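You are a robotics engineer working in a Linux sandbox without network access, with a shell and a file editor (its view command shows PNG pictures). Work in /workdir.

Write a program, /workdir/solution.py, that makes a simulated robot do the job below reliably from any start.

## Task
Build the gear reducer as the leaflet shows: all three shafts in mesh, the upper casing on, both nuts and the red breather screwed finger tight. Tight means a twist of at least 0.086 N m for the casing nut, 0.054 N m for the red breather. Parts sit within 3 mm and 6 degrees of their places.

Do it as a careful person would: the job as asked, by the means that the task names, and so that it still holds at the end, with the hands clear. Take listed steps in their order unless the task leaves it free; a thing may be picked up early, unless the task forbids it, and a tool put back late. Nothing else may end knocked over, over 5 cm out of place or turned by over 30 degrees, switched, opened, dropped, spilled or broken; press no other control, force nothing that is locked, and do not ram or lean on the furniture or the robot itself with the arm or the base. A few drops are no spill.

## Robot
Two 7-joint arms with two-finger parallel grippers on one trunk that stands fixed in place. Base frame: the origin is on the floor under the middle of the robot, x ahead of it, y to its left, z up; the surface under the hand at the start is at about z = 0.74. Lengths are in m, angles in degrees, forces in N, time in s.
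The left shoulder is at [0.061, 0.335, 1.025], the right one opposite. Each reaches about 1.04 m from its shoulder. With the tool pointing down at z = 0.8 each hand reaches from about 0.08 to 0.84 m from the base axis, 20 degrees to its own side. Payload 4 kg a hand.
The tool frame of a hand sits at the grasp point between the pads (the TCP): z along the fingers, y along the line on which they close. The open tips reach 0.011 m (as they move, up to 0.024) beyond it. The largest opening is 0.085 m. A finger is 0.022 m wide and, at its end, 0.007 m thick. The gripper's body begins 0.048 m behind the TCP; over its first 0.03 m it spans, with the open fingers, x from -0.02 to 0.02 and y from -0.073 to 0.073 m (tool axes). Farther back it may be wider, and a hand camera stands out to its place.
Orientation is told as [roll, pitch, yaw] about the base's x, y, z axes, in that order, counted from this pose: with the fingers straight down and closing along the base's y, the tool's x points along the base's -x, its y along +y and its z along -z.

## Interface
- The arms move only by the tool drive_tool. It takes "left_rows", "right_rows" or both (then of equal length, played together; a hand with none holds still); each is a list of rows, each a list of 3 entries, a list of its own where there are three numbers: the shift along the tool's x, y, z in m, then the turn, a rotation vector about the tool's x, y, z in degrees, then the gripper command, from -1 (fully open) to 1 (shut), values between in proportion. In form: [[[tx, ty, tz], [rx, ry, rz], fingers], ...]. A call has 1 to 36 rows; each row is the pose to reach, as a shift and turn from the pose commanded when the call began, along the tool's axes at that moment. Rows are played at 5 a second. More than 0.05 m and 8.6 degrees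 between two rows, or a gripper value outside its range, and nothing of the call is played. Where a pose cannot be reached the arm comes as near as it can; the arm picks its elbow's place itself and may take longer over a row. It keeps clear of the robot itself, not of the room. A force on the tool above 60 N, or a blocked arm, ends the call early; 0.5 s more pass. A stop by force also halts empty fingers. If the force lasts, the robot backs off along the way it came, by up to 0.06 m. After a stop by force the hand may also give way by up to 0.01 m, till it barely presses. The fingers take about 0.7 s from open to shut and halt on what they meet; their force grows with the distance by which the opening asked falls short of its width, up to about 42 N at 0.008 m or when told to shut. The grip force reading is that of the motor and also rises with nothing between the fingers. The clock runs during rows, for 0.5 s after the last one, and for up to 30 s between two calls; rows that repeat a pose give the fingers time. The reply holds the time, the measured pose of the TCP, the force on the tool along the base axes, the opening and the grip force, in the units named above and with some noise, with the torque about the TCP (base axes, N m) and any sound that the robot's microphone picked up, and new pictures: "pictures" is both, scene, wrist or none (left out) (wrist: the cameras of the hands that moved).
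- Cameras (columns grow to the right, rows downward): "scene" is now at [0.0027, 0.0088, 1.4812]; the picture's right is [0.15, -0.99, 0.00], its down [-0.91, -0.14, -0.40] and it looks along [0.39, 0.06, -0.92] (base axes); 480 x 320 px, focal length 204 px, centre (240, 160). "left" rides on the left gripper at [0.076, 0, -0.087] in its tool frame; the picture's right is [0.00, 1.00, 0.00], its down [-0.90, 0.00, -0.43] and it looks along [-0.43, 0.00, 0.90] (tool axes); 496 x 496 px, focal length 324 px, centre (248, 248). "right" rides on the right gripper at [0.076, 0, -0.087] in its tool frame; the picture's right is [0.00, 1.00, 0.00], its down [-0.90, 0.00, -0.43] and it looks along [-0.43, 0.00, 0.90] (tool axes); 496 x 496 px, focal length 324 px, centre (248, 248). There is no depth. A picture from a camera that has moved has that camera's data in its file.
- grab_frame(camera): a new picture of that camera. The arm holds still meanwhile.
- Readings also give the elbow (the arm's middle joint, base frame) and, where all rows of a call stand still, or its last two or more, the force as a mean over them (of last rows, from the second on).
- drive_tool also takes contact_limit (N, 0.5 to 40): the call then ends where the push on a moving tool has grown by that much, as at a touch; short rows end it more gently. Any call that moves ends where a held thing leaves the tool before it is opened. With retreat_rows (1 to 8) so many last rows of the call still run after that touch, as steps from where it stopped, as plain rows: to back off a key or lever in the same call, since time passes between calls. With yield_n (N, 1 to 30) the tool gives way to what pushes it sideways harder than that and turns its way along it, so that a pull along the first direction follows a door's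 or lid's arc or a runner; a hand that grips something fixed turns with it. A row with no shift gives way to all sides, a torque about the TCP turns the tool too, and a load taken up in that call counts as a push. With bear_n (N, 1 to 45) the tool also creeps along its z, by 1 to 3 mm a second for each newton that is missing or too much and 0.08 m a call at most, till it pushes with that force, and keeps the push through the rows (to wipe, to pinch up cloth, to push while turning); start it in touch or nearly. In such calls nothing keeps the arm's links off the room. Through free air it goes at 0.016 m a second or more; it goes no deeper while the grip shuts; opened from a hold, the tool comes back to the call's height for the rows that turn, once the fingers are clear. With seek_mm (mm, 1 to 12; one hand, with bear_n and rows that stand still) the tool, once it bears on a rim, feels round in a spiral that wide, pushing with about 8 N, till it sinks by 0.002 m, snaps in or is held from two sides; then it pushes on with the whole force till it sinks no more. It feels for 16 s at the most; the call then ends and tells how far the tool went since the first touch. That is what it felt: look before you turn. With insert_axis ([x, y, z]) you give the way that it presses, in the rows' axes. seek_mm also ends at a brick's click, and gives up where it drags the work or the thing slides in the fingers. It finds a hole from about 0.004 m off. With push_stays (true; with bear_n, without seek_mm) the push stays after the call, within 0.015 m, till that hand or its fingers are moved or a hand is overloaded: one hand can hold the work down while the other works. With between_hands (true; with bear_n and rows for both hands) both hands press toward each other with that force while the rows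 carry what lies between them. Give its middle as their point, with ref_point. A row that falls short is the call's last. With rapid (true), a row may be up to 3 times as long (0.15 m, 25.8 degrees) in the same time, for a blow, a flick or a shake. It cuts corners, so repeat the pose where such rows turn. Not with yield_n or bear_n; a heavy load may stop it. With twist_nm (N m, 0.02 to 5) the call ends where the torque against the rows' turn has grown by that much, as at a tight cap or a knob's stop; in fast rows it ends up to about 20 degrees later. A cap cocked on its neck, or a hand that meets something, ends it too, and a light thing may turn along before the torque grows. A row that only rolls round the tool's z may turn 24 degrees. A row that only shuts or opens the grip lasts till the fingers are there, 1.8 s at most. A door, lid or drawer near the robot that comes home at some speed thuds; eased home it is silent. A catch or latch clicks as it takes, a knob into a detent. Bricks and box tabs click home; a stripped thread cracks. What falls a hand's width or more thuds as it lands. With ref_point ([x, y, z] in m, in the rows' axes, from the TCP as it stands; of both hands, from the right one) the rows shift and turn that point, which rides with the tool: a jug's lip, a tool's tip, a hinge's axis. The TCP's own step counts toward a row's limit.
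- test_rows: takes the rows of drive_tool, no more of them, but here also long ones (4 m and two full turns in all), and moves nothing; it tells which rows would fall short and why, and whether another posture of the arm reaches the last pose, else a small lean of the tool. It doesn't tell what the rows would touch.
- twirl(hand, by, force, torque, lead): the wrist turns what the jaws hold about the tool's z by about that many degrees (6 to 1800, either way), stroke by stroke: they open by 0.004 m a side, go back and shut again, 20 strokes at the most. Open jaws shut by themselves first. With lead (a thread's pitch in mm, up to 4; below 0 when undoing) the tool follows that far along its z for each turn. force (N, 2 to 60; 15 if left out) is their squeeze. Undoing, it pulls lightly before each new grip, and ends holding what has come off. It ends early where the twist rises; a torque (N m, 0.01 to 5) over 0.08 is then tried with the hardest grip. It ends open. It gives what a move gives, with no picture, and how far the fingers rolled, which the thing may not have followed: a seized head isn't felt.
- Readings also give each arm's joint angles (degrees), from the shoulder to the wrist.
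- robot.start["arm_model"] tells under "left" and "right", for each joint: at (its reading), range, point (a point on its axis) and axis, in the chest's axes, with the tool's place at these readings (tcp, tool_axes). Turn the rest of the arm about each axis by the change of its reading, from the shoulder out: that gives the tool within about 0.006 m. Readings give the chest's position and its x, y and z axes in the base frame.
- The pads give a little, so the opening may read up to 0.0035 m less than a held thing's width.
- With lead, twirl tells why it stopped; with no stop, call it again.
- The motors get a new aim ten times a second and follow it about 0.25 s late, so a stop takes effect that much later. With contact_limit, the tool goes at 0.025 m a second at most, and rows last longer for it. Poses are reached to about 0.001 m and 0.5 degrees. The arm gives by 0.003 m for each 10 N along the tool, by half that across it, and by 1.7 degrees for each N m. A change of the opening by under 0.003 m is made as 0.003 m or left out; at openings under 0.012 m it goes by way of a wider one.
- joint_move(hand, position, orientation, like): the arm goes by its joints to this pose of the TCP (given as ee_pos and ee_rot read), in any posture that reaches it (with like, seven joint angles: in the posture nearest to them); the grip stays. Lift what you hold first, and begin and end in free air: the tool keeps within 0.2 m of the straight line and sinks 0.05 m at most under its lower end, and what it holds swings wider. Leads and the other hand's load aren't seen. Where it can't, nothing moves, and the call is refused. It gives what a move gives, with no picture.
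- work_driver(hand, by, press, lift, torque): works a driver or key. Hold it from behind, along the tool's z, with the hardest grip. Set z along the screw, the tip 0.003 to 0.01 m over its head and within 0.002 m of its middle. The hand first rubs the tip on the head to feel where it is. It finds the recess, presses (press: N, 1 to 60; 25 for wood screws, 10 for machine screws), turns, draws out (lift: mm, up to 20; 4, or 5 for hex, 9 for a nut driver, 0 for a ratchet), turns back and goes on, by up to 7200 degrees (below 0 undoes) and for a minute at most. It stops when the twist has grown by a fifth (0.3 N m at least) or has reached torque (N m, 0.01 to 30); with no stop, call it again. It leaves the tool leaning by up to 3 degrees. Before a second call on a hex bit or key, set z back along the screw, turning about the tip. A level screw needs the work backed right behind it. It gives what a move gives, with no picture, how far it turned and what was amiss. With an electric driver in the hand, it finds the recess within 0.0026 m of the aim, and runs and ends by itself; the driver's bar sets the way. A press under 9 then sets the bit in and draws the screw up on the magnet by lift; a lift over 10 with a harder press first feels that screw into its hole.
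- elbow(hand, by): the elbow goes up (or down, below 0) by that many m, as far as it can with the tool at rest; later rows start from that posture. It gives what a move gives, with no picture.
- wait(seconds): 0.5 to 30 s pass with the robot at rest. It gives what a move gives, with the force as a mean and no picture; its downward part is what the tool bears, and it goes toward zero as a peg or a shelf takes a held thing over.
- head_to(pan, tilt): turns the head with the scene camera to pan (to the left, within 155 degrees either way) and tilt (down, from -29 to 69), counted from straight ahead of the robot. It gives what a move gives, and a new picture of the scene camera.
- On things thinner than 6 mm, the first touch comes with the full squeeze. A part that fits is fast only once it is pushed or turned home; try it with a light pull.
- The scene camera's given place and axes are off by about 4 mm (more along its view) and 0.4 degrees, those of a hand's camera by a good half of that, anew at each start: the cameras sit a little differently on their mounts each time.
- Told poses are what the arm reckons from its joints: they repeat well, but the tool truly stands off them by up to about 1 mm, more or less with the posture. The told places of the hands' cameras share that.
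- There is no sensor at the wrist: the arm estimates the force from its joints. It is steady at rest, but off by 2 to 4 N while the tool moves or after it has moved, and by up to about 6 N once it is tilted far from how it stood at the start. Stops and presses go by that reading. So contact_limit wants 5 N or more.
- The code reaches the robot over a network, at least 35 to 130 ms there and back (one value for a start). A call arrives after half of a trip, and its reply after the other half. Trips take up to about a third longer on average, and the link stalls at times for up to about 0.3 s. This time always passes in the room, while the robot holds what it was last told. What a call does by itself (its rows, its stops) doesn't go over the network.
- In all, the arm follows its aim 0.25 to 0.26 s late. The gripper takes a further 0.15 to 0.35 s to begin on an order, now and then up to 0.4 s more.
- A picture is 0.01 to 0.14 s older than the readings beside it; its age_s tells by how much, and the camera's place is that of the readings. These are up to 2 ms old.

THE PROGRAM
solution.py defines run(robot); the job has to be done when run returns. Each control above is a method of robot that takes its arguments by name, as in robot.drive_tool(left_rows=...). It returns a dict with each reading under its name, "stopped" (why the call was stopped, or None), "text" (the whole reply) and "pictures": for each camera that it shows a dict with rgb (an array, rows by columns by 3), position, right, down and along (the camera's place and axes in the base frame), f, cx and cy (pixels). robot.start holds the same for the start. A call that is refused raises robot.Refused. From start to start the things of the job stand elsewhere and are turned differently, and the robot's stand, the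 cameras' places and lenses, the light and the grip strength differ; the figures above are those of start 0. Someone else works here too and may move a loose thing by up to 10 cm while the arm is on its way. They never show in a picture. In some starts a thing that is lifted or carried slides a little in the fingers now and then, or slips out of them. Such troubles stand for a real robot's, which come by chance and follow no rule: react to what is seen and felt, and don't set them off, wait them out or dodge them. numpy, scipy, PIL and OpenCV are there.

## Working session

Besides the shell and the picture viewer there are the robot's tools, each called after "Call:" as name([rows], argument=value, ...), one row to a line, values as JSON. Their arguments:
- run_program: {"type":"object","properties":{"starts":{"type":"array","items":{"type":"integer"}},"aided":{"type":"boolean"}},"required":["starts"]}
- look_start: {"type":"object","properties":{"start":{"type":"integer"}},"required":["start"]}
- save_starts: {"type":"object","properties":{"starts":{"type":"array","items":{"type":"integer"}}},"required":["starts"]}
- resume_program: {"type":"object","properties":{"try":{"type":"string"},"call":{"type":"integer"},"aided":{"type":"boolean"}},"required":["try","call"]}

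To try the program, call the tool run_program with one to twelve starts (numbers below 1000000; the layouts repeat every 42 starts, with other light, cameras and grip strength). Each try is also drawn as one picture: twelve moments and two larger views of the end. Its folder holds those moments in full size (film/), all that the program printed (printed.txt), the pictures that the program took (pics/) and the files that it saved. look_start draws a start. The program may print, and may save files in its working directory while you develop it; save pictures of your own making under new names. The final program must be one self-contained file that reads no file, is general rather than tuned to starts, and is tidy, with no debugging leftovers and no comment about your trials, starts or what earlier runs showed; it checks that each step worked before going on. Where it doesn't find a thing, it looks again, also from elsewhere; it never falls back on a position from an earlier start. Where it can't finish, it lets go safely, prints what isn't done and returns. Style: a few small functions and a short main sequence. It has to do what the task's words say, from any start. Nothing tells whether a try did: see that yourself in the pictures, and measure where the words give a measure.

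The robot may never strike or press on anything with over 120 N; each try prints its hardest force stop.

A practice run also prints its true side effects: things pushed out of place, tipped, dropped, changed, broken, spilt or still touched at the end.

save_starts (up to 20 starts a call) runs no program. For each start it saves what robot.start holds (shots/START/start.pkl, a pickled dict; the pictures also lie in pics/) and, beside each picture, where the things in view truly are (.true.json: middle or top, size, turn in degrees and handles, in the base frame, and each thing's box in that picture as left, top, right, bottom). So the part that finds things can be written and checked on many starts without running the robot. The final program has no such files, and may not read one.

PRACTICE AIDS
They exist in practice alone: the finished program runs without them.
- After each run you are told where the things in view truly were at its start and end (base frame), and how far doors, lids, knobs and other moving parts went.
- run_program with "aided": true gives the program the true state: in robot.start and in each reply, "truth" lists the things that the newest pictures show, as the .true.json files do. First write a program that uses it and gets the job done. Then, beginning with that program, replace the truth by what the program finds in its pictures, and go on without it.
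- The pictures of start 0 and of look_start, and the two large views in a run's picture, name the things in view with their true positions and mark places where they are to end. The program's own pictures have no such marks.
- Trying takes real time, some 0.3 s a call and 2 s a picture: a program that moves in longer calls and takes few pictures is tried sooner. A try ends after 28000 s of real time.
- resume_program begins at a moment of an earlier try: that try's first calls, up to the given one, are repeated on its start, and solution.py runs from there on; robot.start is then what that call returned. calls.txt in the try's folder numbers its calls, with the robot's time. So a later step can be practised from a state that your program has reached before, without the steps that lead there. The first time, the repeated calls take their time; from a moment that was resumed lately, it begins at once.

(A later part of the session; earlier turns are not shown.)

```bash
cd /workdir; mkdir -p dev; cat > dev/tab.py <<'E'
import json,glob,pickle
for s in range(30):
    th={}
    for c in ['scene','left','right']:
        for t in json.load(open(f'shots/{s}/pics/000_{c}.true.json'))['things']:
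            th[(t['name'],tuple(t['centre']))]=t
    st=pickle.load(open(f'shots/{s}/start.pkl','rb'))
    print('---',s,st['left_ee_pos'],st['right_ee_pos'],st['head pan, tilt'],[ (c,p['f']) for c,p in st['pictures'].items()])
    for k,t in th.items():
        print('  ',t['name'].ljust(14),t['centre'],t['size'],t['yaw'],t['tilt'],t['foot_top_z'],{a:b for a,b in t.items() if a not in('name','centre','size','yaw','tilt','foot_top_z','box')} or '')
E
python3 dev/tab.py
```

```text
--- 0 [0.4436, 0.1219, 1.0429] [0.4547, -0.2983, 1.0633] [8.5, 66.5] [('scene', 204.4), ('right', 324.4), ('left', 324.4)]
   output shaft   [0.351, -0.072, 0.762] [0.064, 0.086, 0.064] 177.0 25 [0.715, 0.809] 
   countershaft   [0.598, 0.087, 0.772] [0.064, 0.057, 0.064] -88.0 0 [0.74, 0.804] 
   pinion shaft   [0.477, 0.337, 0.782] [0.034, 0.084, 0.034] -74.0 0 [0.764, 0.799] 
   upper casing   [0.476, -0.258, 0.764] [0.228, 0.066, 0.048] -11.0 0 [0.74, 0.788] 
   casing nut     [0.507, -0.432, 0.745] [0.02, 0.017, 0.01] 153.0 0 [0.74, 0.75] 
   casing nut     [0.344, -0.405, 0.745] [0.02, 0.017, 0.01] -161.0 0 [0.74, 0.75] 
   red breather   [0.562, -0.348, 0.75] [0.022, 0.02, 0.026] -137.0 88 [0.739, 0.76] 
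   plug block     [0.445, -0.38, 0.746] [0.05, 0.044, 0.012] -90.0 0 [0.74, 0.752] 
   shaft rest     [0.512, 0.265, 0.758] [0.21, 0.068, 0.036] -74.0 0 [0.74, 0.776] 
   leaflet        [0.796, 0.038, 0.873] [0.42, 0.193, 0.265] -101.0 0 [0.74, 1.005] 
--- 1 [0.4182, 0.1891, 1.078] [0.4164, -0.1961, 1.0715] [-7.5, 51.2] [('scene', 226.3), ('right', 324.4), ('left', 324.4)]
   output shaft   [0.737, 0.12, 0.762] [0.064, 0.086, 0.064] -88.0 25 [0.715, 0.809] 
   countershaft   [0.746, -0.076, 0.772] [0.064, 0.057, 0.064] 89.0 0 [0.74, 0.804] 
   pinion shaft   [0.554, 0.232, 0.782] [0.034, 0.084, 0.034] -93.0 0 [0.764, 0.799] 
   upper casing   [0.681, -0.349, 0.764] [0.228, 0.066, 0.048] -109.0 0 [0.74, 0.788] 
   casing nut     [0.698, -0.16, 0.745] [0.02, 0.017, 0.01] 109.0 0 [0.74, 0.75] 
   casing nut     [0.49, -0.089, 0.745] [0.02, 0.017, 0.01] -19.0 0 [0.74, 0.75] 
   red breather   [0.445, -0.233, 0.75] [0.022, 0.02, 0.026] 71.0 88 [0.739, 0.76] 
   shaft rest     [0.563, 0.153, 0.758] [0.21, 0.068, 0.036] -93.0 0 [0.74, 0.776] 
   plug block     [0.545, -0.43, 0.746] [0.05, 0.044, 0.012] -90.0 0 [0.74, 0.752] 
--- 2 [0.4144, 0.1994, 1.1162] [0.5038, -0.2051, 1.0537] [3.1, 61.1] [('scene', 226.2), ('right', 324.4), ('left', 324.4)]
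   output shaft   [0.277, 0.034, 0.762] [0.064, 0.086, 0.064] 15.0 25 [0.715, 0.809] 
   countershaft   [0.634, 0.23, 0.772] [0.064, 0.057, 0.064] 151.0 0 [0.74, 0.804] 
   pinion shaft   [0.324, 0.311, 0.782] [0.034, 0.084, 0.034] -71.0 0 [0.764, 0.799] 
   upper casing   [0.515, -0.397, 0.764] [0.228, 0.066, 0.048] -106.0 0 [0.74, 0.788] 
   casing nut     [0.565, -0.213, 0.745] [0.02, 0.017, 0.01] 37.0 0 [0.74, 0.75] 
   casing nut     [0.431, -0.23, 0.745] [0.02, 0.017, 0.01] -63.0 0 [0.74, 0.75] 
   red breather   [0.251, -0.083, 0.75] [0.022, 0.02, 0.026] -177.0 88 [0.739, 0.76] 
   leaflet        [0.748, -0.165, 0.873] [0.42, 0.193, 0.265] -78.0 0 [0.74, 1.005] 
   shaft rest     [0.362, 0.242, 0.758] [0.21, 0.068, 0.036] -71.0 0 [0.74, 0.776] 
   plug block     [0.395, -0.38, 0.746] [0.05, 0.044, 0.012] -90.0 0 [0.74, 0.752] 
--- 3 [0.4398, 0.1341, 1.078] [0.4847, -0.2466, 1.072] [-7.9, 61.1] [('scene', 201.6), ('right', 324.4), ('left', 324.4)]
   output shaft   [0.595, 0.126, 0.762] [0.064, 0.086, 0.064] -80.0 25 [0.715, 0.809] 
   countershaft   [0.291, 0.148, 0.772] [0.064, 0.057, 0.064] 77.0 0 [0.74, 0.804] 
   pinion shaft   [0.408, 0.299, 0.782] [0.034, 0.084, 0.034] -82.0 0 [0.764, 0.799] 
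   upper casing   [0.282, -0.085, 0.764] [0.228, 0.066, 0.048] -96.0 0 [0.74, 0.788] 
   casing nut     [0.485, -0.375, 0.745] [0.02, 0.017, 0.01] 68.0 0 [0.74, 0.75] 
   red breather   [0.537, -0.07, 0.75] [0.022, 0.02, 0.026] -92.0 88 [0.739, 0.76] 
   shaft rest     [0.433, 0.224, 0.758] [0.21, 0.068, 0.036] -82.0 0 [0.74, 0.776] 
   plug block     [0.395, -0.38, 0.746] [0.05, 0.044, 0.012] -90.0 0 [0.74, 0.752] 
--- 4 [0.522, 0.1514, 1.0345] [0.545, -0.3927, 1.0352] [-7.6, 59.6] [('scene', 238.0), ('right', 324.4), ('left', 324.4)]
   output shaft   [0.279, -0.153, 0.762] [0.064, 0.086, 0.064] 49.0 25 [0.715, 0.809] 
   countershaft   [0.601, 0.091, 0.772] [0.064, 0.057, 0.064] 58.0 0 [0.74, 0.804] 
   pinion shaft   [0.399, 0.294, 0.782] [0.034, 0.084, 0.034] -104.0 0 [0.764, 0.799] 
   upper casing   [0.549, -0.153, 0.764] [0.228, 0.066, 0.048] 70.0 0 [0.74, 0.788] 
   casing nut     [0.404, -0.237, 0.745] [0.02, 0.017, 0.01] 83.0 0 [0.74, 0.75] 
   red breather   [0.481, -0.378, 0.75] [0.022, 0.02, 0.026] 78.0 88 [0.739, 0.76] 
   shaft rest     [0.393, 0.215, 0.758] [0.21, 0.068, 0.036] -104.0 0 [0.74, 0.776] 
   plug block     [0.395, -0.38, 0.746] [0.05, 0.044, 0.012] -90.0 0 [0.74, 0.752] 
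   leaflet        [0.802, -0.168, 0.873] [0.42, 0.193, 0.265] -82.0 0 [0.74, 1.005] 
--- 5 [0.5365, 0.085, 1.0127] [0.523, -0.3287, 1.0116] [-19.1, 58.1] [('scene', 183.6), ('right', 324.4), ('left', 324.4)]
   output shaft   [0.368, 0.117, 0.762] [0.064, 0.086, 0.064] 112.0 25 [0.715, 0.809] 
   countershaft   [0.391, -0.035, 0.772] [0.064, 0.057, 0.064] -165.0 0 [0.74, 0.804] 
   pinion shaft   [0.663, 0.189, 0.782] [0.034, 0.084, 0.034] -100.0 0 [0.764, 0.799] 
   upper casing   [0.673, -0.274, 0.764] [0.228, 0.066, 0.048] 70.0 0 [0.74, 0.788] 
   casing nut     [0.378, -0.512, 0.745] [0.02, 0.017, 0.01] 19.0 0 [0.74, 0.75] 
   red breather   [0.559, -0.306, 0.75] [0.022, 0.02, 0.026] -135.0 88 [0.739, 0.76] 
   plug block     [0.495, -0.43, 0.746] [0.05, 0.044, 0.012] -90.0 0 [0.74, 0.752] 
   shaft rest     [0.663, 0.109, 0.758] [0.21, 0.068, 0.036] -100.0 0 [0.74, 0.776] 
   leaflet        [0.882, -0.059, 0.873] [0.42, 0.193, 0.265] -84.0 0 [0.74, 1.005] 
--- 6 [0.4657, 0.2804, 1.0705] [0.4454, -0.1138, 1.0848] [4.5, 52.3] [('scene', 210.4), ('right', 324.4), ('left', 324.4)]
   output shaft   [0.667, 0.137, 0.762] [0.064, 0.086, 0.064] 30.0 25 [0.715, 0.809] 
   countershaft   [0.425, 0.14, 0.772] [0.064, 0.057, 0.064] 154.0 0 [0.74, 0.804] 
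   pinion shaft   [0.608, 0.462, 0.782] [0.034, 0.084, 0.034] -56.0 0 [0.764, 0.799] 
   upper casing   [0.747, -0.238, 0.764] [0.228, 0.066, 0.048] -131.0 0 [0.74, 0.788] 
   casing nut     [0.431, -0.248, 0.745] [0.02, 0.017, 0.01] 65.0 0 [0.74, 0.75] 
   casing nut     [0.705, -0.084, 0.745] [0.02, 0.017, 0.01] -139.0 0 [0.74, 0.75] 
   red breather   [0.638, -0.082, 0.75] [0.022, 0.02, 0.026] -160.0 88 [0.739, 0.76] 
   plug block     [0.545, -0.23, 0.746] [0.05, 0.044, 0.012] -90.0 0 [0.74, 0.752] 
   shaft rest     [0.663, 0.406, 0.758] [0.21, 0.068, 0.036] -56.0 0 [0.74, 0.776] 
--- 7 [0.5141, 0.3737, 1.0412] [0.4526, -0.0771, 1.0553] [6.9, 56.9] [('scene', 211.9), ('right', 324.4), ('left', 324.4)]
   output shaft   [0.616, 0.028, 0.762] [0.064, 0.086, 0.064] 102.0 25 [0.715, 0.809] 
   countershaft   [0.62, 0.153, 0.772] [0.064, 0.057, 0.064] -61.0 0 [0.74, 0.804] 
   pinion shaft   [0.38, 0.437, 0.782] [0.034, 0.084, 0.034] -90.0 0 [0.764, 0.799] 
   upper casing   [0.601, -0.238, 0.764] [0.228, 0.066, 0.048] -111.0 0 [0.74, 0.788] 
   casing nut     [0.329, 0.067, 0.745] [0.02, 0.017, 0.01] 159.0 0 [0.74, 0.75] 
   casing nut     [0.346, -0.076, 0.745] [0.02, 0.017, 0.01] 161.0 0 [0.74, 0.75] 
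   red breather   [0.361, -0.189, 0.75] [0.022, 0.02, 0.026] -94.0 88 [0.739, 0.76] 
   shaft rest     [0.393, 0.359, 0.758] [0.21, 0.068, 0.036] -90.0 0 [0.74, 0.776] 
   plug block     [0.445, -0.28, 0.746] [0.05, 0.044, 0.012] -90.0 0 [0.74, 0.752] 
   leaflet        [0.834, 0.171, 0.873] [0.42, 0.193, 0.265] -84.0 0 [0.74, 1.005] 
--- 8 [0.4093, 0.2095, 1.0928] [0.4386, -0.1368, 1.054] [-3.4, 54.3] [('scene', 209.9), ('right', 324.4), ('left', 324.4)]
   output shaft   [0.592, 0.15, 0.762] [0.064, 0.086, 0.064] 102.0 25 [0.715, 0.809] 
   countershaft   [0.388, 0.115, 0.772] [0.064, 0.057, 0.064] 16.0 0 [0.74, 0.804] 
   pinion shaft   [0.575, 0.392, 0.782] [0.034, 0.084, 0.034] -95.0 0 [0.764, 0.799] 
   upper casing   [0.576, -0.303, 0.764] [0.228, 0.066, 0.048] 87.0 0 [0.74, 0.788] 
   casing nut     [0.392, 0.039, 0.745] [0.02, 0.017, 0.01] 160.0 0 [0.74, 0.75] 
   casing nut     [0.36, -0.317, 0.745] [0.02, 0.017, 0.01] -119.0 0 [0.74, 0.75] 
   red breather   [0.777, -0.204, 0.75] [0.022, 0.02, 0.026] 131.0 88 [0.739, 0.76] 
   plug block     [0.495, -0.33, 0.746] [0.05, 0.044, 0.012] -90.0 0 [0.74, 0.752] 
   shaft rest     [0.582, 0.313, 0.758] [0.21, 0.068, 0.036] -95.0 0 [0.74, 0.776] 
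--- 9 [0.452, 0.0837, 1.0429] [0.493, -0.3646, 1.0214] [-3.9, 52.2] [('scene', 184.1), ('right', 324.4), ('left', 324.4)]
   output shaft   [0.504, -0.035, 0.762] [0.064, 0.086, 0.064] -171.0 25 [0.715, 0.809] 
   countershaft   [0.494, 0.132, 0.772] [0.064, 0.057, 0.064] -96.0 0 [0.74, 0.804] 
   pinion shaft   [0.636, 0.256, 0.782] [0.034, 0.084, 0.034] -110.0 0 [0.764, 0.799] 
   upper casing   [0.729, -0.436, 0.764] [0.228, 0.066, 0.048] 67.0 0 [0.74, 0.788] 
   casing nut     [0.708, -0.235, 0.745] [0.02, 0.017, 0.01] 26.0 0 [0.74, 0.75] 
   casing nut     [0.552, -0.293, 0.745] [0.02, 0.017, 0.01] -43.0 0 [0.74, 0.75] 
   red breather   [0.581, -0.35, 0.75] [0.022, 0.02, 0.026] -69.0 88 [0.739, 0.76] 
   plug block     [0.545, -0.43, 0.746] [0.05, 0.044, 0.012] -90.0 0 [0.74, 0.752] 
   shaft rest     [0.622, 0.178, 0.758] [0.21, 0.068, 0.036] -110.0 0 [0.74, 0.776] 
--- 10 [0.4691, 0.2743, 1.0146] [0.4489, -0.1022, 1.0671] [0.2, 57.2] [('scene', 204.0), ('right', 324.4), ('left', 324.4)]
   output shaft   [0.574, 0.149, 0.762] [0.064, 0.086, 0.064] 46.0 25 [0.715, 0.809] 
   countershaft   [0.586, 0.253, 0.772] [0.064, 0.057, 0.064] 162.0 0 [0.74, 0.804] 
   pinion shaft   [0.442, 0.42, 0.782] [0.034, 0.084, 0.034] -103.0 0 [0.764, 0.799] 
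   upper casing   [0.438, -0.161, 0.764] [0.228, 0.066, 0.048] -179.0 0 [0.74, 0.788] 
   casing nut     [0.575, 0.081, 0.745] [0.02, 0.017, 0.01] 66.0 0 [0.74, 0.75] 
   casing nut     [0.39, -0.268, 0.745] [0.02, 0.017, 0.01] -32.0 0 [0.74, 0.75] 
   red breather   [0.351, -0.372, 0.75] [0.022, 0.02, 0.026] 148.0 88 [0.739, 0.76] 
   shaft rest     [0.438, 0.34, 0.758] [0.21, 0.068, 0.036] -103.0 0 [0.74, 0.776] 
   plug block     [0.445, -0.28, 0.746] [0.05, 0.044, 0.012] -90.0 0 [0.74, 0.752] 
   leaflet        [0.761, 0.048, 0.873] [0.42, 0.193, 0.265] -91.0 0 [0.74, 1.005] 
--- 11 [0.4166, 0.1947, 1.0785] [0.4935, -0.228, 1.0408] [-2.8, 54.3] [('scene', 231.6), ('right', 324.4), ('left', 324.4)]
   output shaft   [0.401, -0.083, 0.762] [0.064, 0.086, 0.064] 153.0 25 [0.715, 0.809] 
   countershaft   [0.672, 0.334, 0.772] [0.064, 0.057, 0.064] 101.0 0 [0.74, 0.804] 
   pinion shaft   [0.528, 0.393, 0.782] [0.034, 0.084, 0.034] -80.0 0 [0.764, 0.799] 
   upper casing   [0.715, -0.273, 0.764] [0.228, 0.066, 0.048] -80.0 0 [0.74, 0.788] 
   casing nut     [0.699, -0.009, 0.745] [0.02, 0.017, 0.01] 45.0 0 [0.74, 0.75] 
   casing nut     [0.381, -0.386, 0.745] [0.02, 0.017, 0.01] 25.0 0 [0.74, 0.75] 
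   red breather   [0.495, -0.204, 0.75] [0.022, 0.02, 0.026] 150.0 88 [0.739, 0.76] 
   plug block     [0.495, -0.33, 0.746] [0.05, 0.044, 0.012] -90.0 0 [0.74, 0.752] 
   shaft rest     [0.555, 0.319, 0.758] [0.21, 0.068, 0.036] -80.0 0 [0.74, 0.776] 
--- 12 [0.4541, 0.0719, 1.0867] [0.4838, -0.2478, 1.0395] [-9.2, 50.2] [('scene', 234.8), ('right', 324.4), ('left', 324.4)]
   output shaft   [0.745, -0.1, 0.762] [0.064, 0.086, 0.064] -130.0 25 [0.715, 0.809] 
   countershaft   [0.513, 0.006, 0.772] [0.064, 0.057, 0.064] 83.0 0 [0.74, 0.804] 
   pinion shaft   [0.581, 0.275, 0.782] [0.034, 0.084, 0.034] -127.0 0 [0.764, 0.799] 
   upper casing   [0.717, -0.418, 0.764] [0.228, 0.066, 0.048] -40.0 0 [0.74, 0.788] 
   casing nut     [0.515, -0.434, 0.745] [0.02, 0.017, 0.01] 160.0 0 [0.74, 0.75] 
   casing nut     [0.69, -0.214, 0.745] [0.02, 0.017, 0.01] -123.0 0 [0.74, 0.75] 
   red breather   [0.476, -0.131, 0.75] [0.022, 0.02, 0.026] 71.0 88 [0.739, 0.76] 
   plug block     [0.545, -0.38, 0.746] [0.05, 0.044, 0.012] -90.0 0 [0.74, 0.752] 
   shaft rest     [0.545, 0.204, 0.758] [0.21, 0.068, 0.036] -127.0 0 [0.74, 0.776] 
--- 13 [0.5343, 0.3611, 1.0186] [0.4434, -0.1218, 1.1205] [4.7, 56.1] [('scene', 231.8), ('right', 324.4), ('left', 324.4)]
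   output shaft   [0.383, 0.222, 0.762] [0.064, 0.086, 0.064] 61.0 25 [0.715, 0.809] 
   countershaft   [0.613, 0.181, 0.772] [0.064, 0.057, 0.064] 4.0 0 [0.74, 0.804] 
   pinion shaft   [0.578, 0.415, 0.782] [0.034, 0.084, 0.034] -85.0 0 [0.764, 0.799] 
   upper casing   [0.67, -0.243, 0.764] [0.228, 0.066, 0.048] -56.0 0 [0.74, 0.788] 
   casing nut     [0.682, 0.049, 0.745] [0.02, 0.017, 0.01] 53.0 0 [0.74, 0.75] 
   casing nut     [0.345, -0.253, 0.745] [0.02, 0.017, 0.01] 122.0 0 [0.74, 0.75] 
   red breather   [0.413, -0.088, 0.75] [0.022, 0.02, 0.026] 16.0 88 [0.739, 0.76] 
   shaft rest     [0.598, 0.338, 0.758] [0.21, 0.068, 0.036] -85.0 0 [0.74, 0.776] 
   plug block     [0.495, -0.28, 0.746] [0.05, 0.044, 0.012] -90.0 0 [0.74, 0.752] 
   leaflet        [0.833, 0.139, 0.873] [0.42, 0.193, 0.265] -88.0 0 [0.74, 1.005] 
--- 14 [0.4866, 0.3676, 1.0347] [0.3738, -0.0467, 1.0245] [9.4, 62.4] [('scene', 209.4), ('right', 324.4), ('left', 324.4)]
   output shaft   [0.281, 0.233, 0.762] [0.064, 0.086, 0.064] -108.0 25 [0.715, 0.809] 
   countershaft   [0.572, 0.012, 0.772] [0.064, 0.057, 0.064] -1.0 0 [0.74, 0.804] 
   pinion shaft   [0.493, 0.396, 0.782] [0.034, 0.084, 0.034] -108.0 0 [0.764, 0.799] 
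   upper casing   [0.55, -0.194, 0.764] [0.228, 0.066, 0.048] 15.0 0 [0.74, 0.788] 
   casing nut     [0.287, 0.079, 0.745] [0.02, 0.017, 0.01] -34.0 0 [0.74, 0.75] 
   casing nut     [0.248, -0.115, 0.745] [0.02, 0.017, 0.01] 24.0 0 [0.74, 0.75] 
   red breather   [0.245, -0.261, 0.75] [0.022, 0.02, 0.026] -66.0 88 [0.739, 0.76] 
   shaft rest     [0.482, 0.318, 0.758] [0.21, 0.068, 0.036] -108.0 0 [0.74, 0.776] 
   plug block     [0.395, -0.28, 0.746] [0.05, 0.044, 0.012] -90.0 0 [0.74, 0.752] 
--- 15 [0.2989, 0.5826, 1.0975] [0.5161, -0.1691, 1.0169] [8.0, 58.3] [('scene', 211.6), ('right', 324.4), ('left', 324.4)]
   output shaft   [0.394, 0.076, 0.762] [0.064, 0.086, 0.064] 128.0 25 [0.715, 0.809] 
   countershaft   [0.667, 0.471, 0.772] [0.064, 0.057, 0.064] 108.0 0 [0.74, 0.804] 
   pinion shaft   [0.679, 0.379, 0.782] [0.034, 0.084, 0.034] -119.0 0 [0.764, 0.799] 
   upper casing   [0.656, -0.283, 0.764] [0.228, 0.066, 0.048] -66.0 0 [0.74, 0.788] 
   casing nut     [0.437, -0.136, 0.745] [0.02, 0.017, 0.01] 28.0 0 [0.74, 0.75] 
   casing nut     [0.678, -0.095, 0.745] [0.02, 0.017, 0.01] 179.0 0 [0.74, 0.75] 
   red breather   [0.429, -0.245, 0.75] [0.022, 0.02, 0.026] -24.0 88 [0.739, 0.76] 
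   plug block     [0.495, -0.28, 0.746] [0.05, 0.044, 0.012] -90.0 0 [0.74, 0.752] 
   leaflet        [0.892, -0.033, 0.873] [0.42, 0.193, 0.265] -84.0 0 [0.74, 1.005] 
--- 16 [0.4449, 0.1159, 1.0351] [0.488, -0.2388, 1.0535] [-6.9, 55.2] [('scene', 187.9), ('right', 324.4), ('left', 324.4)]
   output shaft   [0.643, -0.039, 0.762] [0.064, 0.086, 0.064] -133.0 25 [0.715, 0.809] 
   countershaft   [0.597, 0.113, 0.772] [0.064, 0.057, 0.064] 55.0 0 [0.74, 0.804] 
   pinion shaft   [0.437, 0.309, 0.782] [0.034, 0.084, 0.034] -77.0 0 [0.764, 0.799] 
   upper casing   [0.626, -0.31, 0.764] [0.228, 0.066, 0.048] 64.0 0 [0.74, 0.788] 
   casing nut     [0.506, -0.371, 0.745] [0.02, 0.017, 0.01] 9.0 0 [0.74, 0.75] 
   casing nut     [0.379, -0.132, 0.745] [0.02, 0.017, 0.01] 8.0 0 [0.74, 0.75] 
   red breather   [0.492, -0.243, 0.75] [0.022, 0.02, 0.026] -13.0 88 [0.739, 0.76] 
   shaft rest     [0.468, 0.236, 0.758] [0.21, 0.068, 0.036] -77.0 0 [0.74, 0.776] 
   plug block     [0.445, -0.38, 0.746] [0.05, 0.044, 0.012] -90.0 0 [0.74, 0.752] 
--- 17 [0.5113, 0.1843, 1.0489] [0.4439, -0.1208, 1.1078] [-2.8, 56.4] [('scene', 240.5), ('right', 324.4), ('left', 324.4)]
   output shaft   [0.718, 0.05, 0.762] [0.064, 0.086, 0.064] 68.0 25 [0.715, 0.809] 
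   countershaft   [0.666, 0.403, 0.772] [0.064, 0.057, 0.064] -49.0 0 [0.74, 0.804] 
   pinion shaft   [0.555, 0.3, 0.782] [0.034, 0.084, 0.034] -69.0 0 [0.764, 0.799] 
   upper casing   [0.639, -0.406, 0.764] [0.228, 0.066, 0.048] -85.0 0 [0.74, 0.788] 
   casing nut     [0.449, 0.093, 0.745] [0.02, 0.017, 0.01] 3.0 0 [0.74, 0.75] 
   casing nut     [0.419, -0.057, 0.745] [0.02, 0.017, 0.01] 66.0 0 [0.74, 0.75] 
   red breather   [0.572, -0.242, 0.75] [0.022, 0.02, 0.026] 65.0 88 [0.739, 0.76] 
   shaft rest     [0.595, 0.232, 0.758] [0.21, 0.068, 0.036] -69.0 0 [0.74, 0.776] 
--- 18 [0.4327, 0.3292, 1.1121] [0.4514, -0.0844, 1.1074] [9.9, 59.1] [('scene', 192.0), ('right', 324.4), ('left', 324.4)]
   output shaft   [0.58, 0.162, 0.762] [0.064, 0.086, 0.064] -139.0 25 [0.715, 0.809] 
   countershaft   [0.295, 0.078, 0.772] [0.064, 0.057, 0.064] 21.0 0 [0.74, 0.804] 
   pinion shaft   [0.425, 0.477, 0.782] [0.034, 0.084, 0.034] -105.0 0 [0.764, 0.799] 
   upper casing   [0.493, -0.193, 0.764] [0.228, 0.066, 0.048] -88.0 0 [0.74, 0.788] 
   casing nut     [0.663, -0.1, 0.745] [0.02, 0.017, 0.01] 47.0 0 [0.74, 0.75] 
   casing nut     [0.586, 0.086, 0.745] [0.02, 0.017, 0.01] 14.0 0 [0.74, 0.75] 
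   red breather   [0.272, -0.035, 0.75] [0.022, 0.02, 0.026] -103.0 88 [0.739, 0.76] 
   shaft rest     [0.418, 0.398, 0.758] [0.21, 0.068, 0.036] -105.0 0 [0.74, 0.776] 
   plug block     [0.395, -0.23, 0.746] [0.05, 0.044, 0.012] -90.0 0 [0.74, 0.752] 
--- 19 [0.49, 0.3711, 1.0415] [0.4431, -0.1238, 1.0838] [1.3, 52.7] [('scene', 207.4), ('right', 324.4), ('left', 324.4)]
   output shaft   [0.473, 0.188, 0.762] [0.064, 0.086, 0.064] -149.0 25 [0.715, 0.809] 
   countershaft   [0.716, 0.312, 0.772] [0.064, 0.057, 0.064] -176.0 0 [0.74, 0.804] 
   pinion shaft   [0.608, 0.404, 0.782] [0.034, 0.084, 0.034] -95.0 0 [0.764, 0.799] 
   upper casing   [0.73, -0.346, 0.764] [0.228, 0.066, 0.048] 101.0 0 [0.74, 0.788] 
   casing nut     [0.618, -0.123, 0.745] [0.02, 0.017, 0.01] -14.0 0 [0.74, 0.75] 
   casing nut     [0.489, -0.29, 0.745] [0.02, 0.017, 0.01] 98.0 0 [0.74, 0.75] 
   red breather   [0.718, 0.06, 0.75] [0.022, 0.02, 0.026] -77.0 88 [0.739, 0.76] 
   shaft rest     [0.614, 0.325, 0.758] [0.21, 0.068, 0.036] -95.0 0 [0.74, 0.776] 
   plug block     [0.545, -0.28, 0.746] [0.05, 0.044, 0.012] -90.0 0 [0.74, 0.752] 
--- 20 [0.5059, 0.1996, 1.0179] [0.4924, -0.2306, 1.0488] [-7.3, 58.6] [('scene', 189.2), ('right', 324.4), ('left', 324.4)]
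   output shaft   [0.572, -0.126, 0.762] [0.064, 0.086, 0.064] -154.0 25 [0.715, 0.809] 
   countershaft   [0.33, 0.205, 0.772] [0.064, 0.057, 0.064] -12.0 0 [0.74, 0.804] 
   pinion shaft   [0.486, 0.318, 0.782] [0.034, 0.084, 0.034] -101.0 0 [0.764, 0.799] 
   upper casing   [0.551, -0.322, 0.764] [0.228, 0.066, 0.048] -176.0 0 [0.74, 0.788] 
   casing nut     [0.527, 0.019, 0.745] [0.02, 0.017, 0.01] -6.0 0 [0.74, 0.75] 
   casing nut     [0.331, -0.134, 0.745] [0.02, 0.017, 0.01] 94.0 0 [0.74, 0.75] 
   red breather   [0.54, -0.209, 0.75] [0.022, 0.02, 0.026] 59.0 88 [0.739, 0.76] 
   shaft rest     [0.485, 0.239, 0.758] [0.21, 0.068, 0.036] -101.0 0 [0.74, 0.776] 
   plug block     [0.395, -0.38, 0.746] [0.05, 0.044, 0.012] -90.0 0 [0.74, 0.752] 
   leaflet        [0.762, -0.022, 0.873] [0.42, 0.193, 0.265] -93.0 0 [0.74, 1.005] 
--- 21 [0.4233, 0.1807, 1.0713] [0.47, -0.2727, 1.0412] [-9.6, 60.6] [('scene', 234.9), ('right', 324.4), ('left', 324.4)]
   output shaft   [0.673, 0.114, 0.762] [0.064, 0.086, 0.064] 54.0 25 [0.715, 0.809] 
   countershaft   [0.609, 0.001, 0.772] [0.064, 0.057, 0.064] 88.0 0 [0.74, 0.804] 
   pinion shaft   [0.521, 0.237, 0.782] [0.034, 0.084, 0.034] -85.0 0 [0.764, 0.799] 
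   upper casing   [0.676, -0.412, 0.764] [0.228, 0.066, 0.048] 111.0 0 [0.74, 0.788] 
   casing nut     [0.469, 0.077, 0.745] [0.02, 0.017, 0.01] 90.0 0 [0.74, 0.75] 
   casing nut     [0.702, -0.241, 0.745] [0.02, 0.017, 0.01] 98.0 0 [0.74, 0.75] 
   red breather   [0.473, -0.483, 0.75] [0.022, 0.02, 0.026] 2.0 88 [0.739, 0.76] 
   plug block     [0.495, -0.43, 0.746] [0.05, 0.044, 0.012] -90.0 0 [0.74, 0.752] 
   shaft rest     [0.542, 0.161, 0.758] [0.21, 0.068, 0.036] -85.0 0 [0.74, 0.776] 
--- 22 [0.4561, 0.2953, 1.022] [0.449, -0.0977, 1.0973] [6.3, 58.4] [('scene', 229.9), ('right', 324.4), ('left', 324.4)]
   output shaft   [0.585, 0.352, 0.762] [0.064, 0.086, 0.064] -109.0 25 [0.715, 0.809] 
   countershaft   [0.313, 0.137, 0.772] [0.064, 0.057, 0.064] 48.0 0 [0.74, 0.804] 
   pinion shaft   [0.363, 0.436, 0.782] [0.034, 0.084, 0.034] -109.0 0 [0.764, 0.799] 
   upper casing   [0.595, -0.118, 0.764] [0.228, 0.066, 0.048] 90.0 0 [0.74, 0.788] 
   casing nut     [0.478, -0.354, 0.745] [0.02, 0.017, 0.01] 89.0 0 [0.74, 0.75] 
   casing nut     [0.291, -0.055, 0.745] [0.02, 0.017, 0.01] 88.0 0 [0.74, 0.75] 
   red breather   [0.384, -0.135, 0.75] [0.022, 0.02, 0.026] 47.0 88 [0.739, 0.76] 
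   shaft rest     [0.351, 0.358, 0.758] [0.21, 0.068, 0.036] -109.0 0 [0.74, 0.776] 
   leaflet        [0.782, 0.172, 0.873] [0.42, 0.193, 0.265] -95.0 0 [0.74, 1.005] 
   plug block     [0.395, -0.28, 0.746] [0.05, 0.044, 0.012] -90.0 0 [0.74, 0.752] 
--- 23 [0.4548, 0.0724, 1.0439] [0.4444, -0.3127, 1.0866] [2.9, 58.0] [('scene', 240.0), ('right', 324.4), ('left', 324.4)]
   output shaft   [0.329, -0.081, 0.762] [0.064, 0.086, 0.064] 22.0 25 [0.715, 0.809] 
   countershaft   [0.658, 0.27, 0.772] [0.064, 0.057, 0.064] 124.0 0 [0.74, 0.804] 
   pinion shaft   [0.426, 0.279, 0.782] [0.034, 0.084, 0.034] -68.0 0 [0.764, 0.799] 
   upper casing   [0.627, -0.119, 0.764] [0.228, 0.066, 0.048] 64.0 0 [0.74, 0.788] 
   casing nut     [0.344, -0.216, 0.745] [0.02, 0.017, 0.01] -33.0 0 [0.74, 0.75] 
   casing nut     [0.318, -0.027, 0.745] [0.02, 0.017, 0.01] -160.0 0 [0.74, 0.75] 
   red breather   [0.305, -0.306, 0.75] [0.022, 0.02, 0.026] -11.0 88 [0.739, 0.76] 
   shaft rest     [0.467, 0.212, 0.758] [0.21, 0.068, 0.036] -68.0 0 [0.74, 0.776] 
   plug block     [0.445, -0.38, 0.746] [0.05, 0.044, 0.012] -90.0 0 [0.74, 0.752] 
--- 24 [0.5087, 0.4695, 1.0242] [0.3763, 0.0093, 1.0197] [8.4, 56.5] [('scene', 200.4), ('right', 324.4), ('left', 324.4)]
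   output shaft   [0.501, 0.305, 0.777] [0.064, 0.086, 0.064] -58.0 9 [0.738, 0.815] 
   countershaft   [0.627, 0.109, 0.772] [0.064, 0.057, 0.064] 150.0 0 [0.74, 0.804] 
   pinion shaft   [0.561, 0.404, 0.782] [0.034, 0.084, 0.034] -104.0 0 [0.764, 0.799] 
   upper casing   [0.595, -0.174, 0.764] [0.228, 0.066, 0.048] 175.0 0 [0.74, 0.788] 
   casing nut     [0.33, 0.056, 0.745] [0.02, 0.017, 0.01] -8.0 0 [0.74, 0.75] 
   casing nut     [0.666, 0.032, 0.745] [0.02, 0.017, 0.01] -2.0 0 [0.74, 0.75] 
   red breather   [0.371, -0.003, 0.75] [0.022, 0.02, 0.026] 77.0 88 [0.739, 0.76] 
   shaft rest     [0.557, 0.325, 0.758] [0.21, 0.068, 0.036] -104.0 0 [0.74, 0.776] 
   plug block     [0.445, -0.28, 0.746] [0.05, 0.044, 0.012] -90.0 0 [0.74, 0.752] 
--- 25 [0.4775, 0.5812, 1.0142] [0.5109, -0.481, 1.0643] [17.0, 57.2] [('scene', 205.4), ('right', 324.4), ('left', 324.4)]
   output shaft   [0.616, 0.329, 0.762] [0.064, 0.086, 0.064] 135.0 25 [0.715, 0.809] 
   countershaft   [0.317, 0.118, 0.766] [0.064, 0.057, 0.064] -162.0 111 [0.714, 0.817] 
   pinion shaft   [0.392, 0.487, 0.782] [0.034, 0.084, 0.034] -73.0 0 [0.764, 0.799] 
   upper casing   [0.631, 0.02, 0.764] [0.228, 0.066, 0.048] 92.0 0 [0.74, 0.788] 
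   shaft rest     [0.428, 0.416, 0.758] [0.21, 0.068, 0.036] -73.0 0 [0.74, 0.776] 
   plug block     [0.445, -0.23, 0.746] [0.05, 0.044, 0.012] -90.0 0 [0.74, 0.752] 
--- 26 [0.4842, 0.2455, 1.0405] [0.4978, -0.2188, 1.0236] [6.1, 53.6] [('scene', 201.7), ('right', 324.4), ('left', 324.4)]
   output shaft   [0.621, 0.137, 0.762] [0.064, 0.086, 0.064] 116.0 25 [0.715, 0.809] 
   countershaft   [0.476, 0.406, 0.772] [0.064, 0.057, 0.064] -84.0 0 [0.74, 0.804] 
   pinion shaft   [0.508, 0.317, 0.782] [0.034, 0.084, 0.034] -87.0 0 [0.764, 0.799] 
   upper casing   [0.658, -0.218, 0.764] [0.228, 0.066, 0.048] 64.0 0 [0.74, 0.788] 
   casing nut     [0.422, 0.108, 0.745] [0.02, 0.017, 0.01] -10.0 0 [0.74, 0.75] 
   casing nut     [0.629, 0.06, 0.745] [0.02, 0.017, 0.01] 27.0 0 [0.74, 0.75] 
   red breather   [0.608, -0.369, 0.75] [0.022, 0.02, 0.026] -24.0 88 [0.739, 0.76] 
   shaft rest     [0.526, 0.24, 0.758] [0.21, 0.068, 0.036] -87.0 0 [0.74, 0.776] 
   plug block     [0.495, -0.38, 0.746] [0.05, 0.044, 0.012] -90.0 0 [0.74, 0.752] 
--- 27 [0.5232, 0.1457, 1.0177] [0.4775, -0.2597, 1.0479] [-5.7, 55.5] [('scene', 213.4), ('right', 324.4), ('left', 324.4)]
   output shaft   [0.606, 0.114, 0.762] [0.064, 0.086, 0.064] 31.0 25 [0.715, 0.809] 
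   countershaft   [0.662, -0.095, 0.772] [0.064, 0.057, 0.064] 180.0 0 [0.74, 0.804] 
   pinion shaft   [0.404, 0.284, 0.782] [0.034, 0.084, 0.034] -102.0 0 [0.764, 0.799] 
   upper casing   [0.64, -0.3, 0.764] [0.228, 0.066, 0.048] -95.0 0 [0.74, 0.788] 
   casing nut     [0.375, -0.339, 0.745] [0.02, 0.017, 0.01] 95.0 0 [0.74, 0.75] 
   casing nut     [0.607, -0.022, 0.745] [0.02, 0.017, 0.01] 141.0 0 [0.74, 0.75] 
   red breather   [0.551, -0.257, 0.75] [0.022, 0.02, 0.026] 145.0 88 [0.739, 0.76] 
   shaft rest     [0.401, 0.205, 0.758] [0.21, 0.068, 0.036] -102.0 0 [0.74, 0.776] 
   plug block     [0.445, -0.38, 0.746] [0.05, 0.044, 0.012] -90.0 0 [0.74, 0.752] 
--- 28 [0.4654, 0.2819, 1.0495] [0.433, -0.1566, 1.1162] [2.0, 56.4] [('scene', 204.9), ('right', 324.4), ('left', 324.4)]
   output shaft   [0.544, 0.061, 0.768] [0.064, 0.086, 0.064] 155.0 11 [0.729, 0.808] 
   countershaft   [0.364, 0.088, 0.772] [0.064, 0.057, 0.064] -73.0 0 [0.74, 0.804] 
   pinion shaft   [0.457, 0.332, 0.782] [0.034, 0.084, 0.034] -61.0 0 [0.764, 0.799] 
   upper casing   [0.605, -0.318, 0.764] [0.228, 0.066, 0.048] 140.0 0 [0.74, 0.788] 
   casing nut     [0.575, -0.115, 0.745] [0.02, 0.017, 0.01] 49.0 0 [0.74, 0.75] 
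   casing nut     [0.43, -0.308, 0.745] [0.02, 0.017, 0.01] 103.0 0 [0.74, 0.75] 
   red breather   [0.597, -0.035, 0.75] [0.022, 0.02, 0.026] 56.0 88 [0.739, 0.76] 
   shaft rest     [0.507, 0.27, 0.758] [0.21, 0.068, 0.036] -61.0 0 [0.74, 0.776] 
   plug block     [0.445, -0.38, 0.746] [0.05, 0.044, 0.012] -90.0 0 [0.74, 0.752] 
   leaflet        [0.775, 0.038, 0.873] [0.42, 0.193, 0.265] -91.0 0 [0.74, 1.005] 
--- 29 [0.4867, 0.241, 1.0255] [0.5231, -0.1477, 1.0364] [21.2, 58.1] [('scene', 215.9), ('right', 324.4), ('left', 324.4)]
   output shaft   [0.667, 0.137, 0.762] [0.064, 0.086, 0.064] -16.0 25 [0.715, 0.809] 
   countershaft   [0.438, 0.292, 0.772] [0.064, 0.057, 0.064] -79.0 0 [0.74, 0.804] 
   pinion shaft   [0.599, 0.386, 0.782] [0.034, 0.084, 0.034] -93.0 0 [0.764, 0.799] 
   upper casing   [0.676, -0.126, 0.764] [0.228, 0.066, 0.048] 92.0 0 [0.74, 0.788] 
   casing nut     [0.458, -0.183, 0.745] [0.02, 0.017, 0.01] 22.0 0 [0.74, 0.75] 
   red breather   [0.416, -0.031, 0.75] [0.022, 0.02, 0.026] -87.0 88 [0.739, 0.76] 
   shaft rest     [0.609, 0.307, 0.758] [0.21, 0.068, 0.036] -93.0 0 [0.74, 0.776] 
   plug block     [0.495, -0.28, 0.746] [0.05, 0.044, 0.012] -90.0 0 [0.74, 0.752] 
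```

View /workdir/dev/sheet0.png

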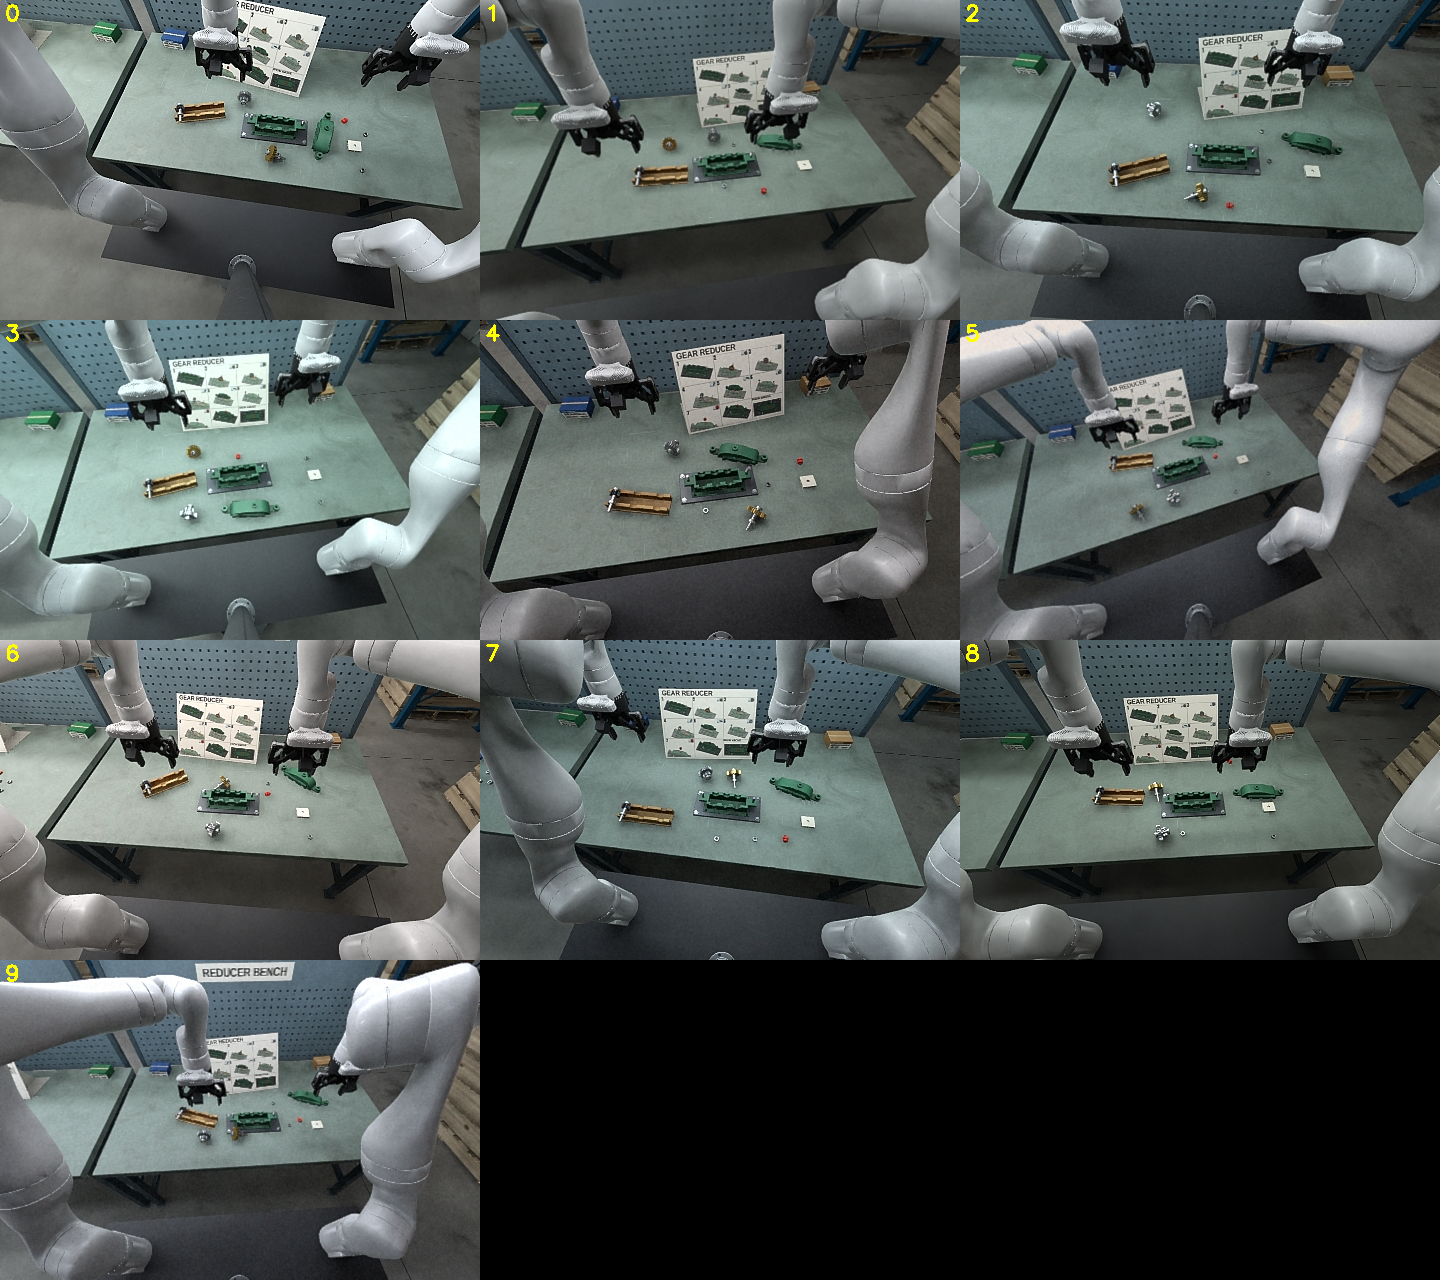

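View /workdir/dev/sheet20.png

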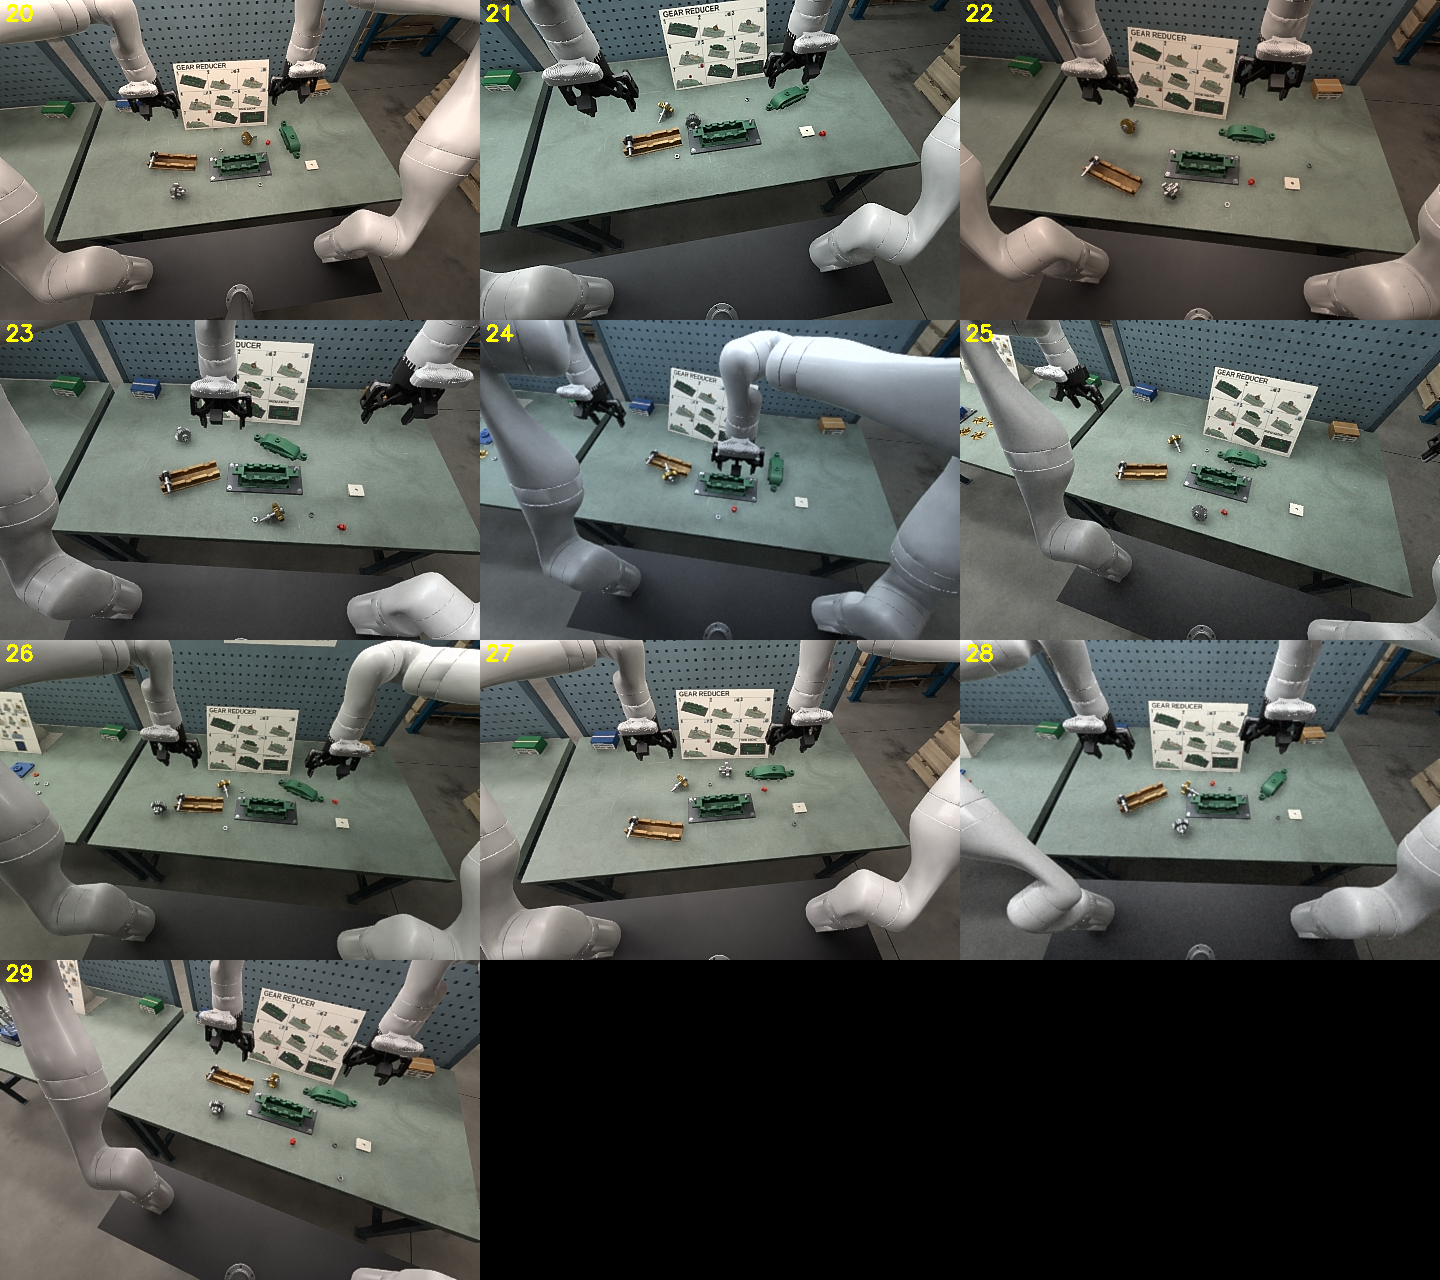

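```bash
cd /workdir; cat > dev/base.py <<'E'
import numpy as np, cv2, json, pickle
from scipy.spatial.transform import Rotation as Rot
DOWN = np.diag([-1., 1., -1.])
def rpy(r,p,y): return Rot.from_euler('xyz',[r,p,y],degrees=True).as_matrix()@DOWN
def to_rpy(R): return Rot.from_matrix(R@DOWN).as_euler('xyz',degrees=True)
CAM_P=np.array([0.076,0,-0.087])
CAM_R=np.array([[0,1,0],[-0.9013,0,-0.4332],[-0.4332,0,0.9013]]).T
class Arm:
    def __init__(s,robot,name):
        s.r=robot;s.n=name;s.g=-1.;s.take(robot.start);s.p=s.mp.copy();s.R=s.mR.copy()
    def take(s,o):
        s.o=o;s.mp=np.array(o[s.n+'_ee_pos']);s.mR=rpy(*o[s.n+'_ee_rot']);return o
    def go(s,p=None,R=None,g=None,step=0.04,turn=8.,hold=0,**kw):
        p=s.p if p is None else np.array(p,float);R=s.R if R is None else R
        if g is not None:s.g=g
        rv=Rot.from_matrix(s.R.T@R).as_rotvec()
        n=int(max(1,np.ceil(np.linalg.norm(p-s.p)/step),np.ceil(np.degrees(np.linalg.norm(rv))/turn)))
        p0,R0=s.p,s.R
        P=[(p0+(p-p0)*k/n,R0@Rot.from_rotvec(rv*k/n).as_matrix()) for k in range(1,n+1)]
        P+=[P[-1]]*hold
        for i in range(0,len(P),36):
            rows=[[list(map(float,s.R.T@(q-s.p))),list(map(float,Rot.from_matrix(s.R.T@Q).as_rotvec(degrees=True))),float(s.g)] for q,Q in P[i:i+36]]
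            o=s.take(s.r.drive_tool(**{s.n+'_rows':rows},**kw))
            s.p,s.R=P[i:i+36][-1]
            if o['stopped']:
                print('STOP',o['stopped']);s.p,s.R=s.mp.copy(),s.mR.copy();break
        return o
    def cam(s,target,dist,R):
        look=R@CAM_R[:,2]
        return s.go(np.array(target)-look*dist-R@CAM_P,R,hold=1)
    def pic(s):
        return s.r.grab_frame(camera=s.n)
def th(o,name): return [t for t in o['truth'] if t['name']==name]
E
cat dev/base.py > solution.py; cat >> solution.py <<'E'
def run(robot):
    print(robot.start['truth'])
    L=Arm(robot,'left');R=Arm(robot,'right')
    o=R.go([0.35,-0.45,1.05]);print(o['text'])
    c=np.array([0.796,0.038,0.873])
    for dz in (0.07,0,-0.07):
        for dy in (0.13,0,-0.13):
            L.cam(c+np.array([0.19*dy+dz*0.5,dy,dz]),0.25,rpy(0,-40,-11))
            o=L.pic()
    print(o['text'],o.keys())
E
```

```text
(no output)
```

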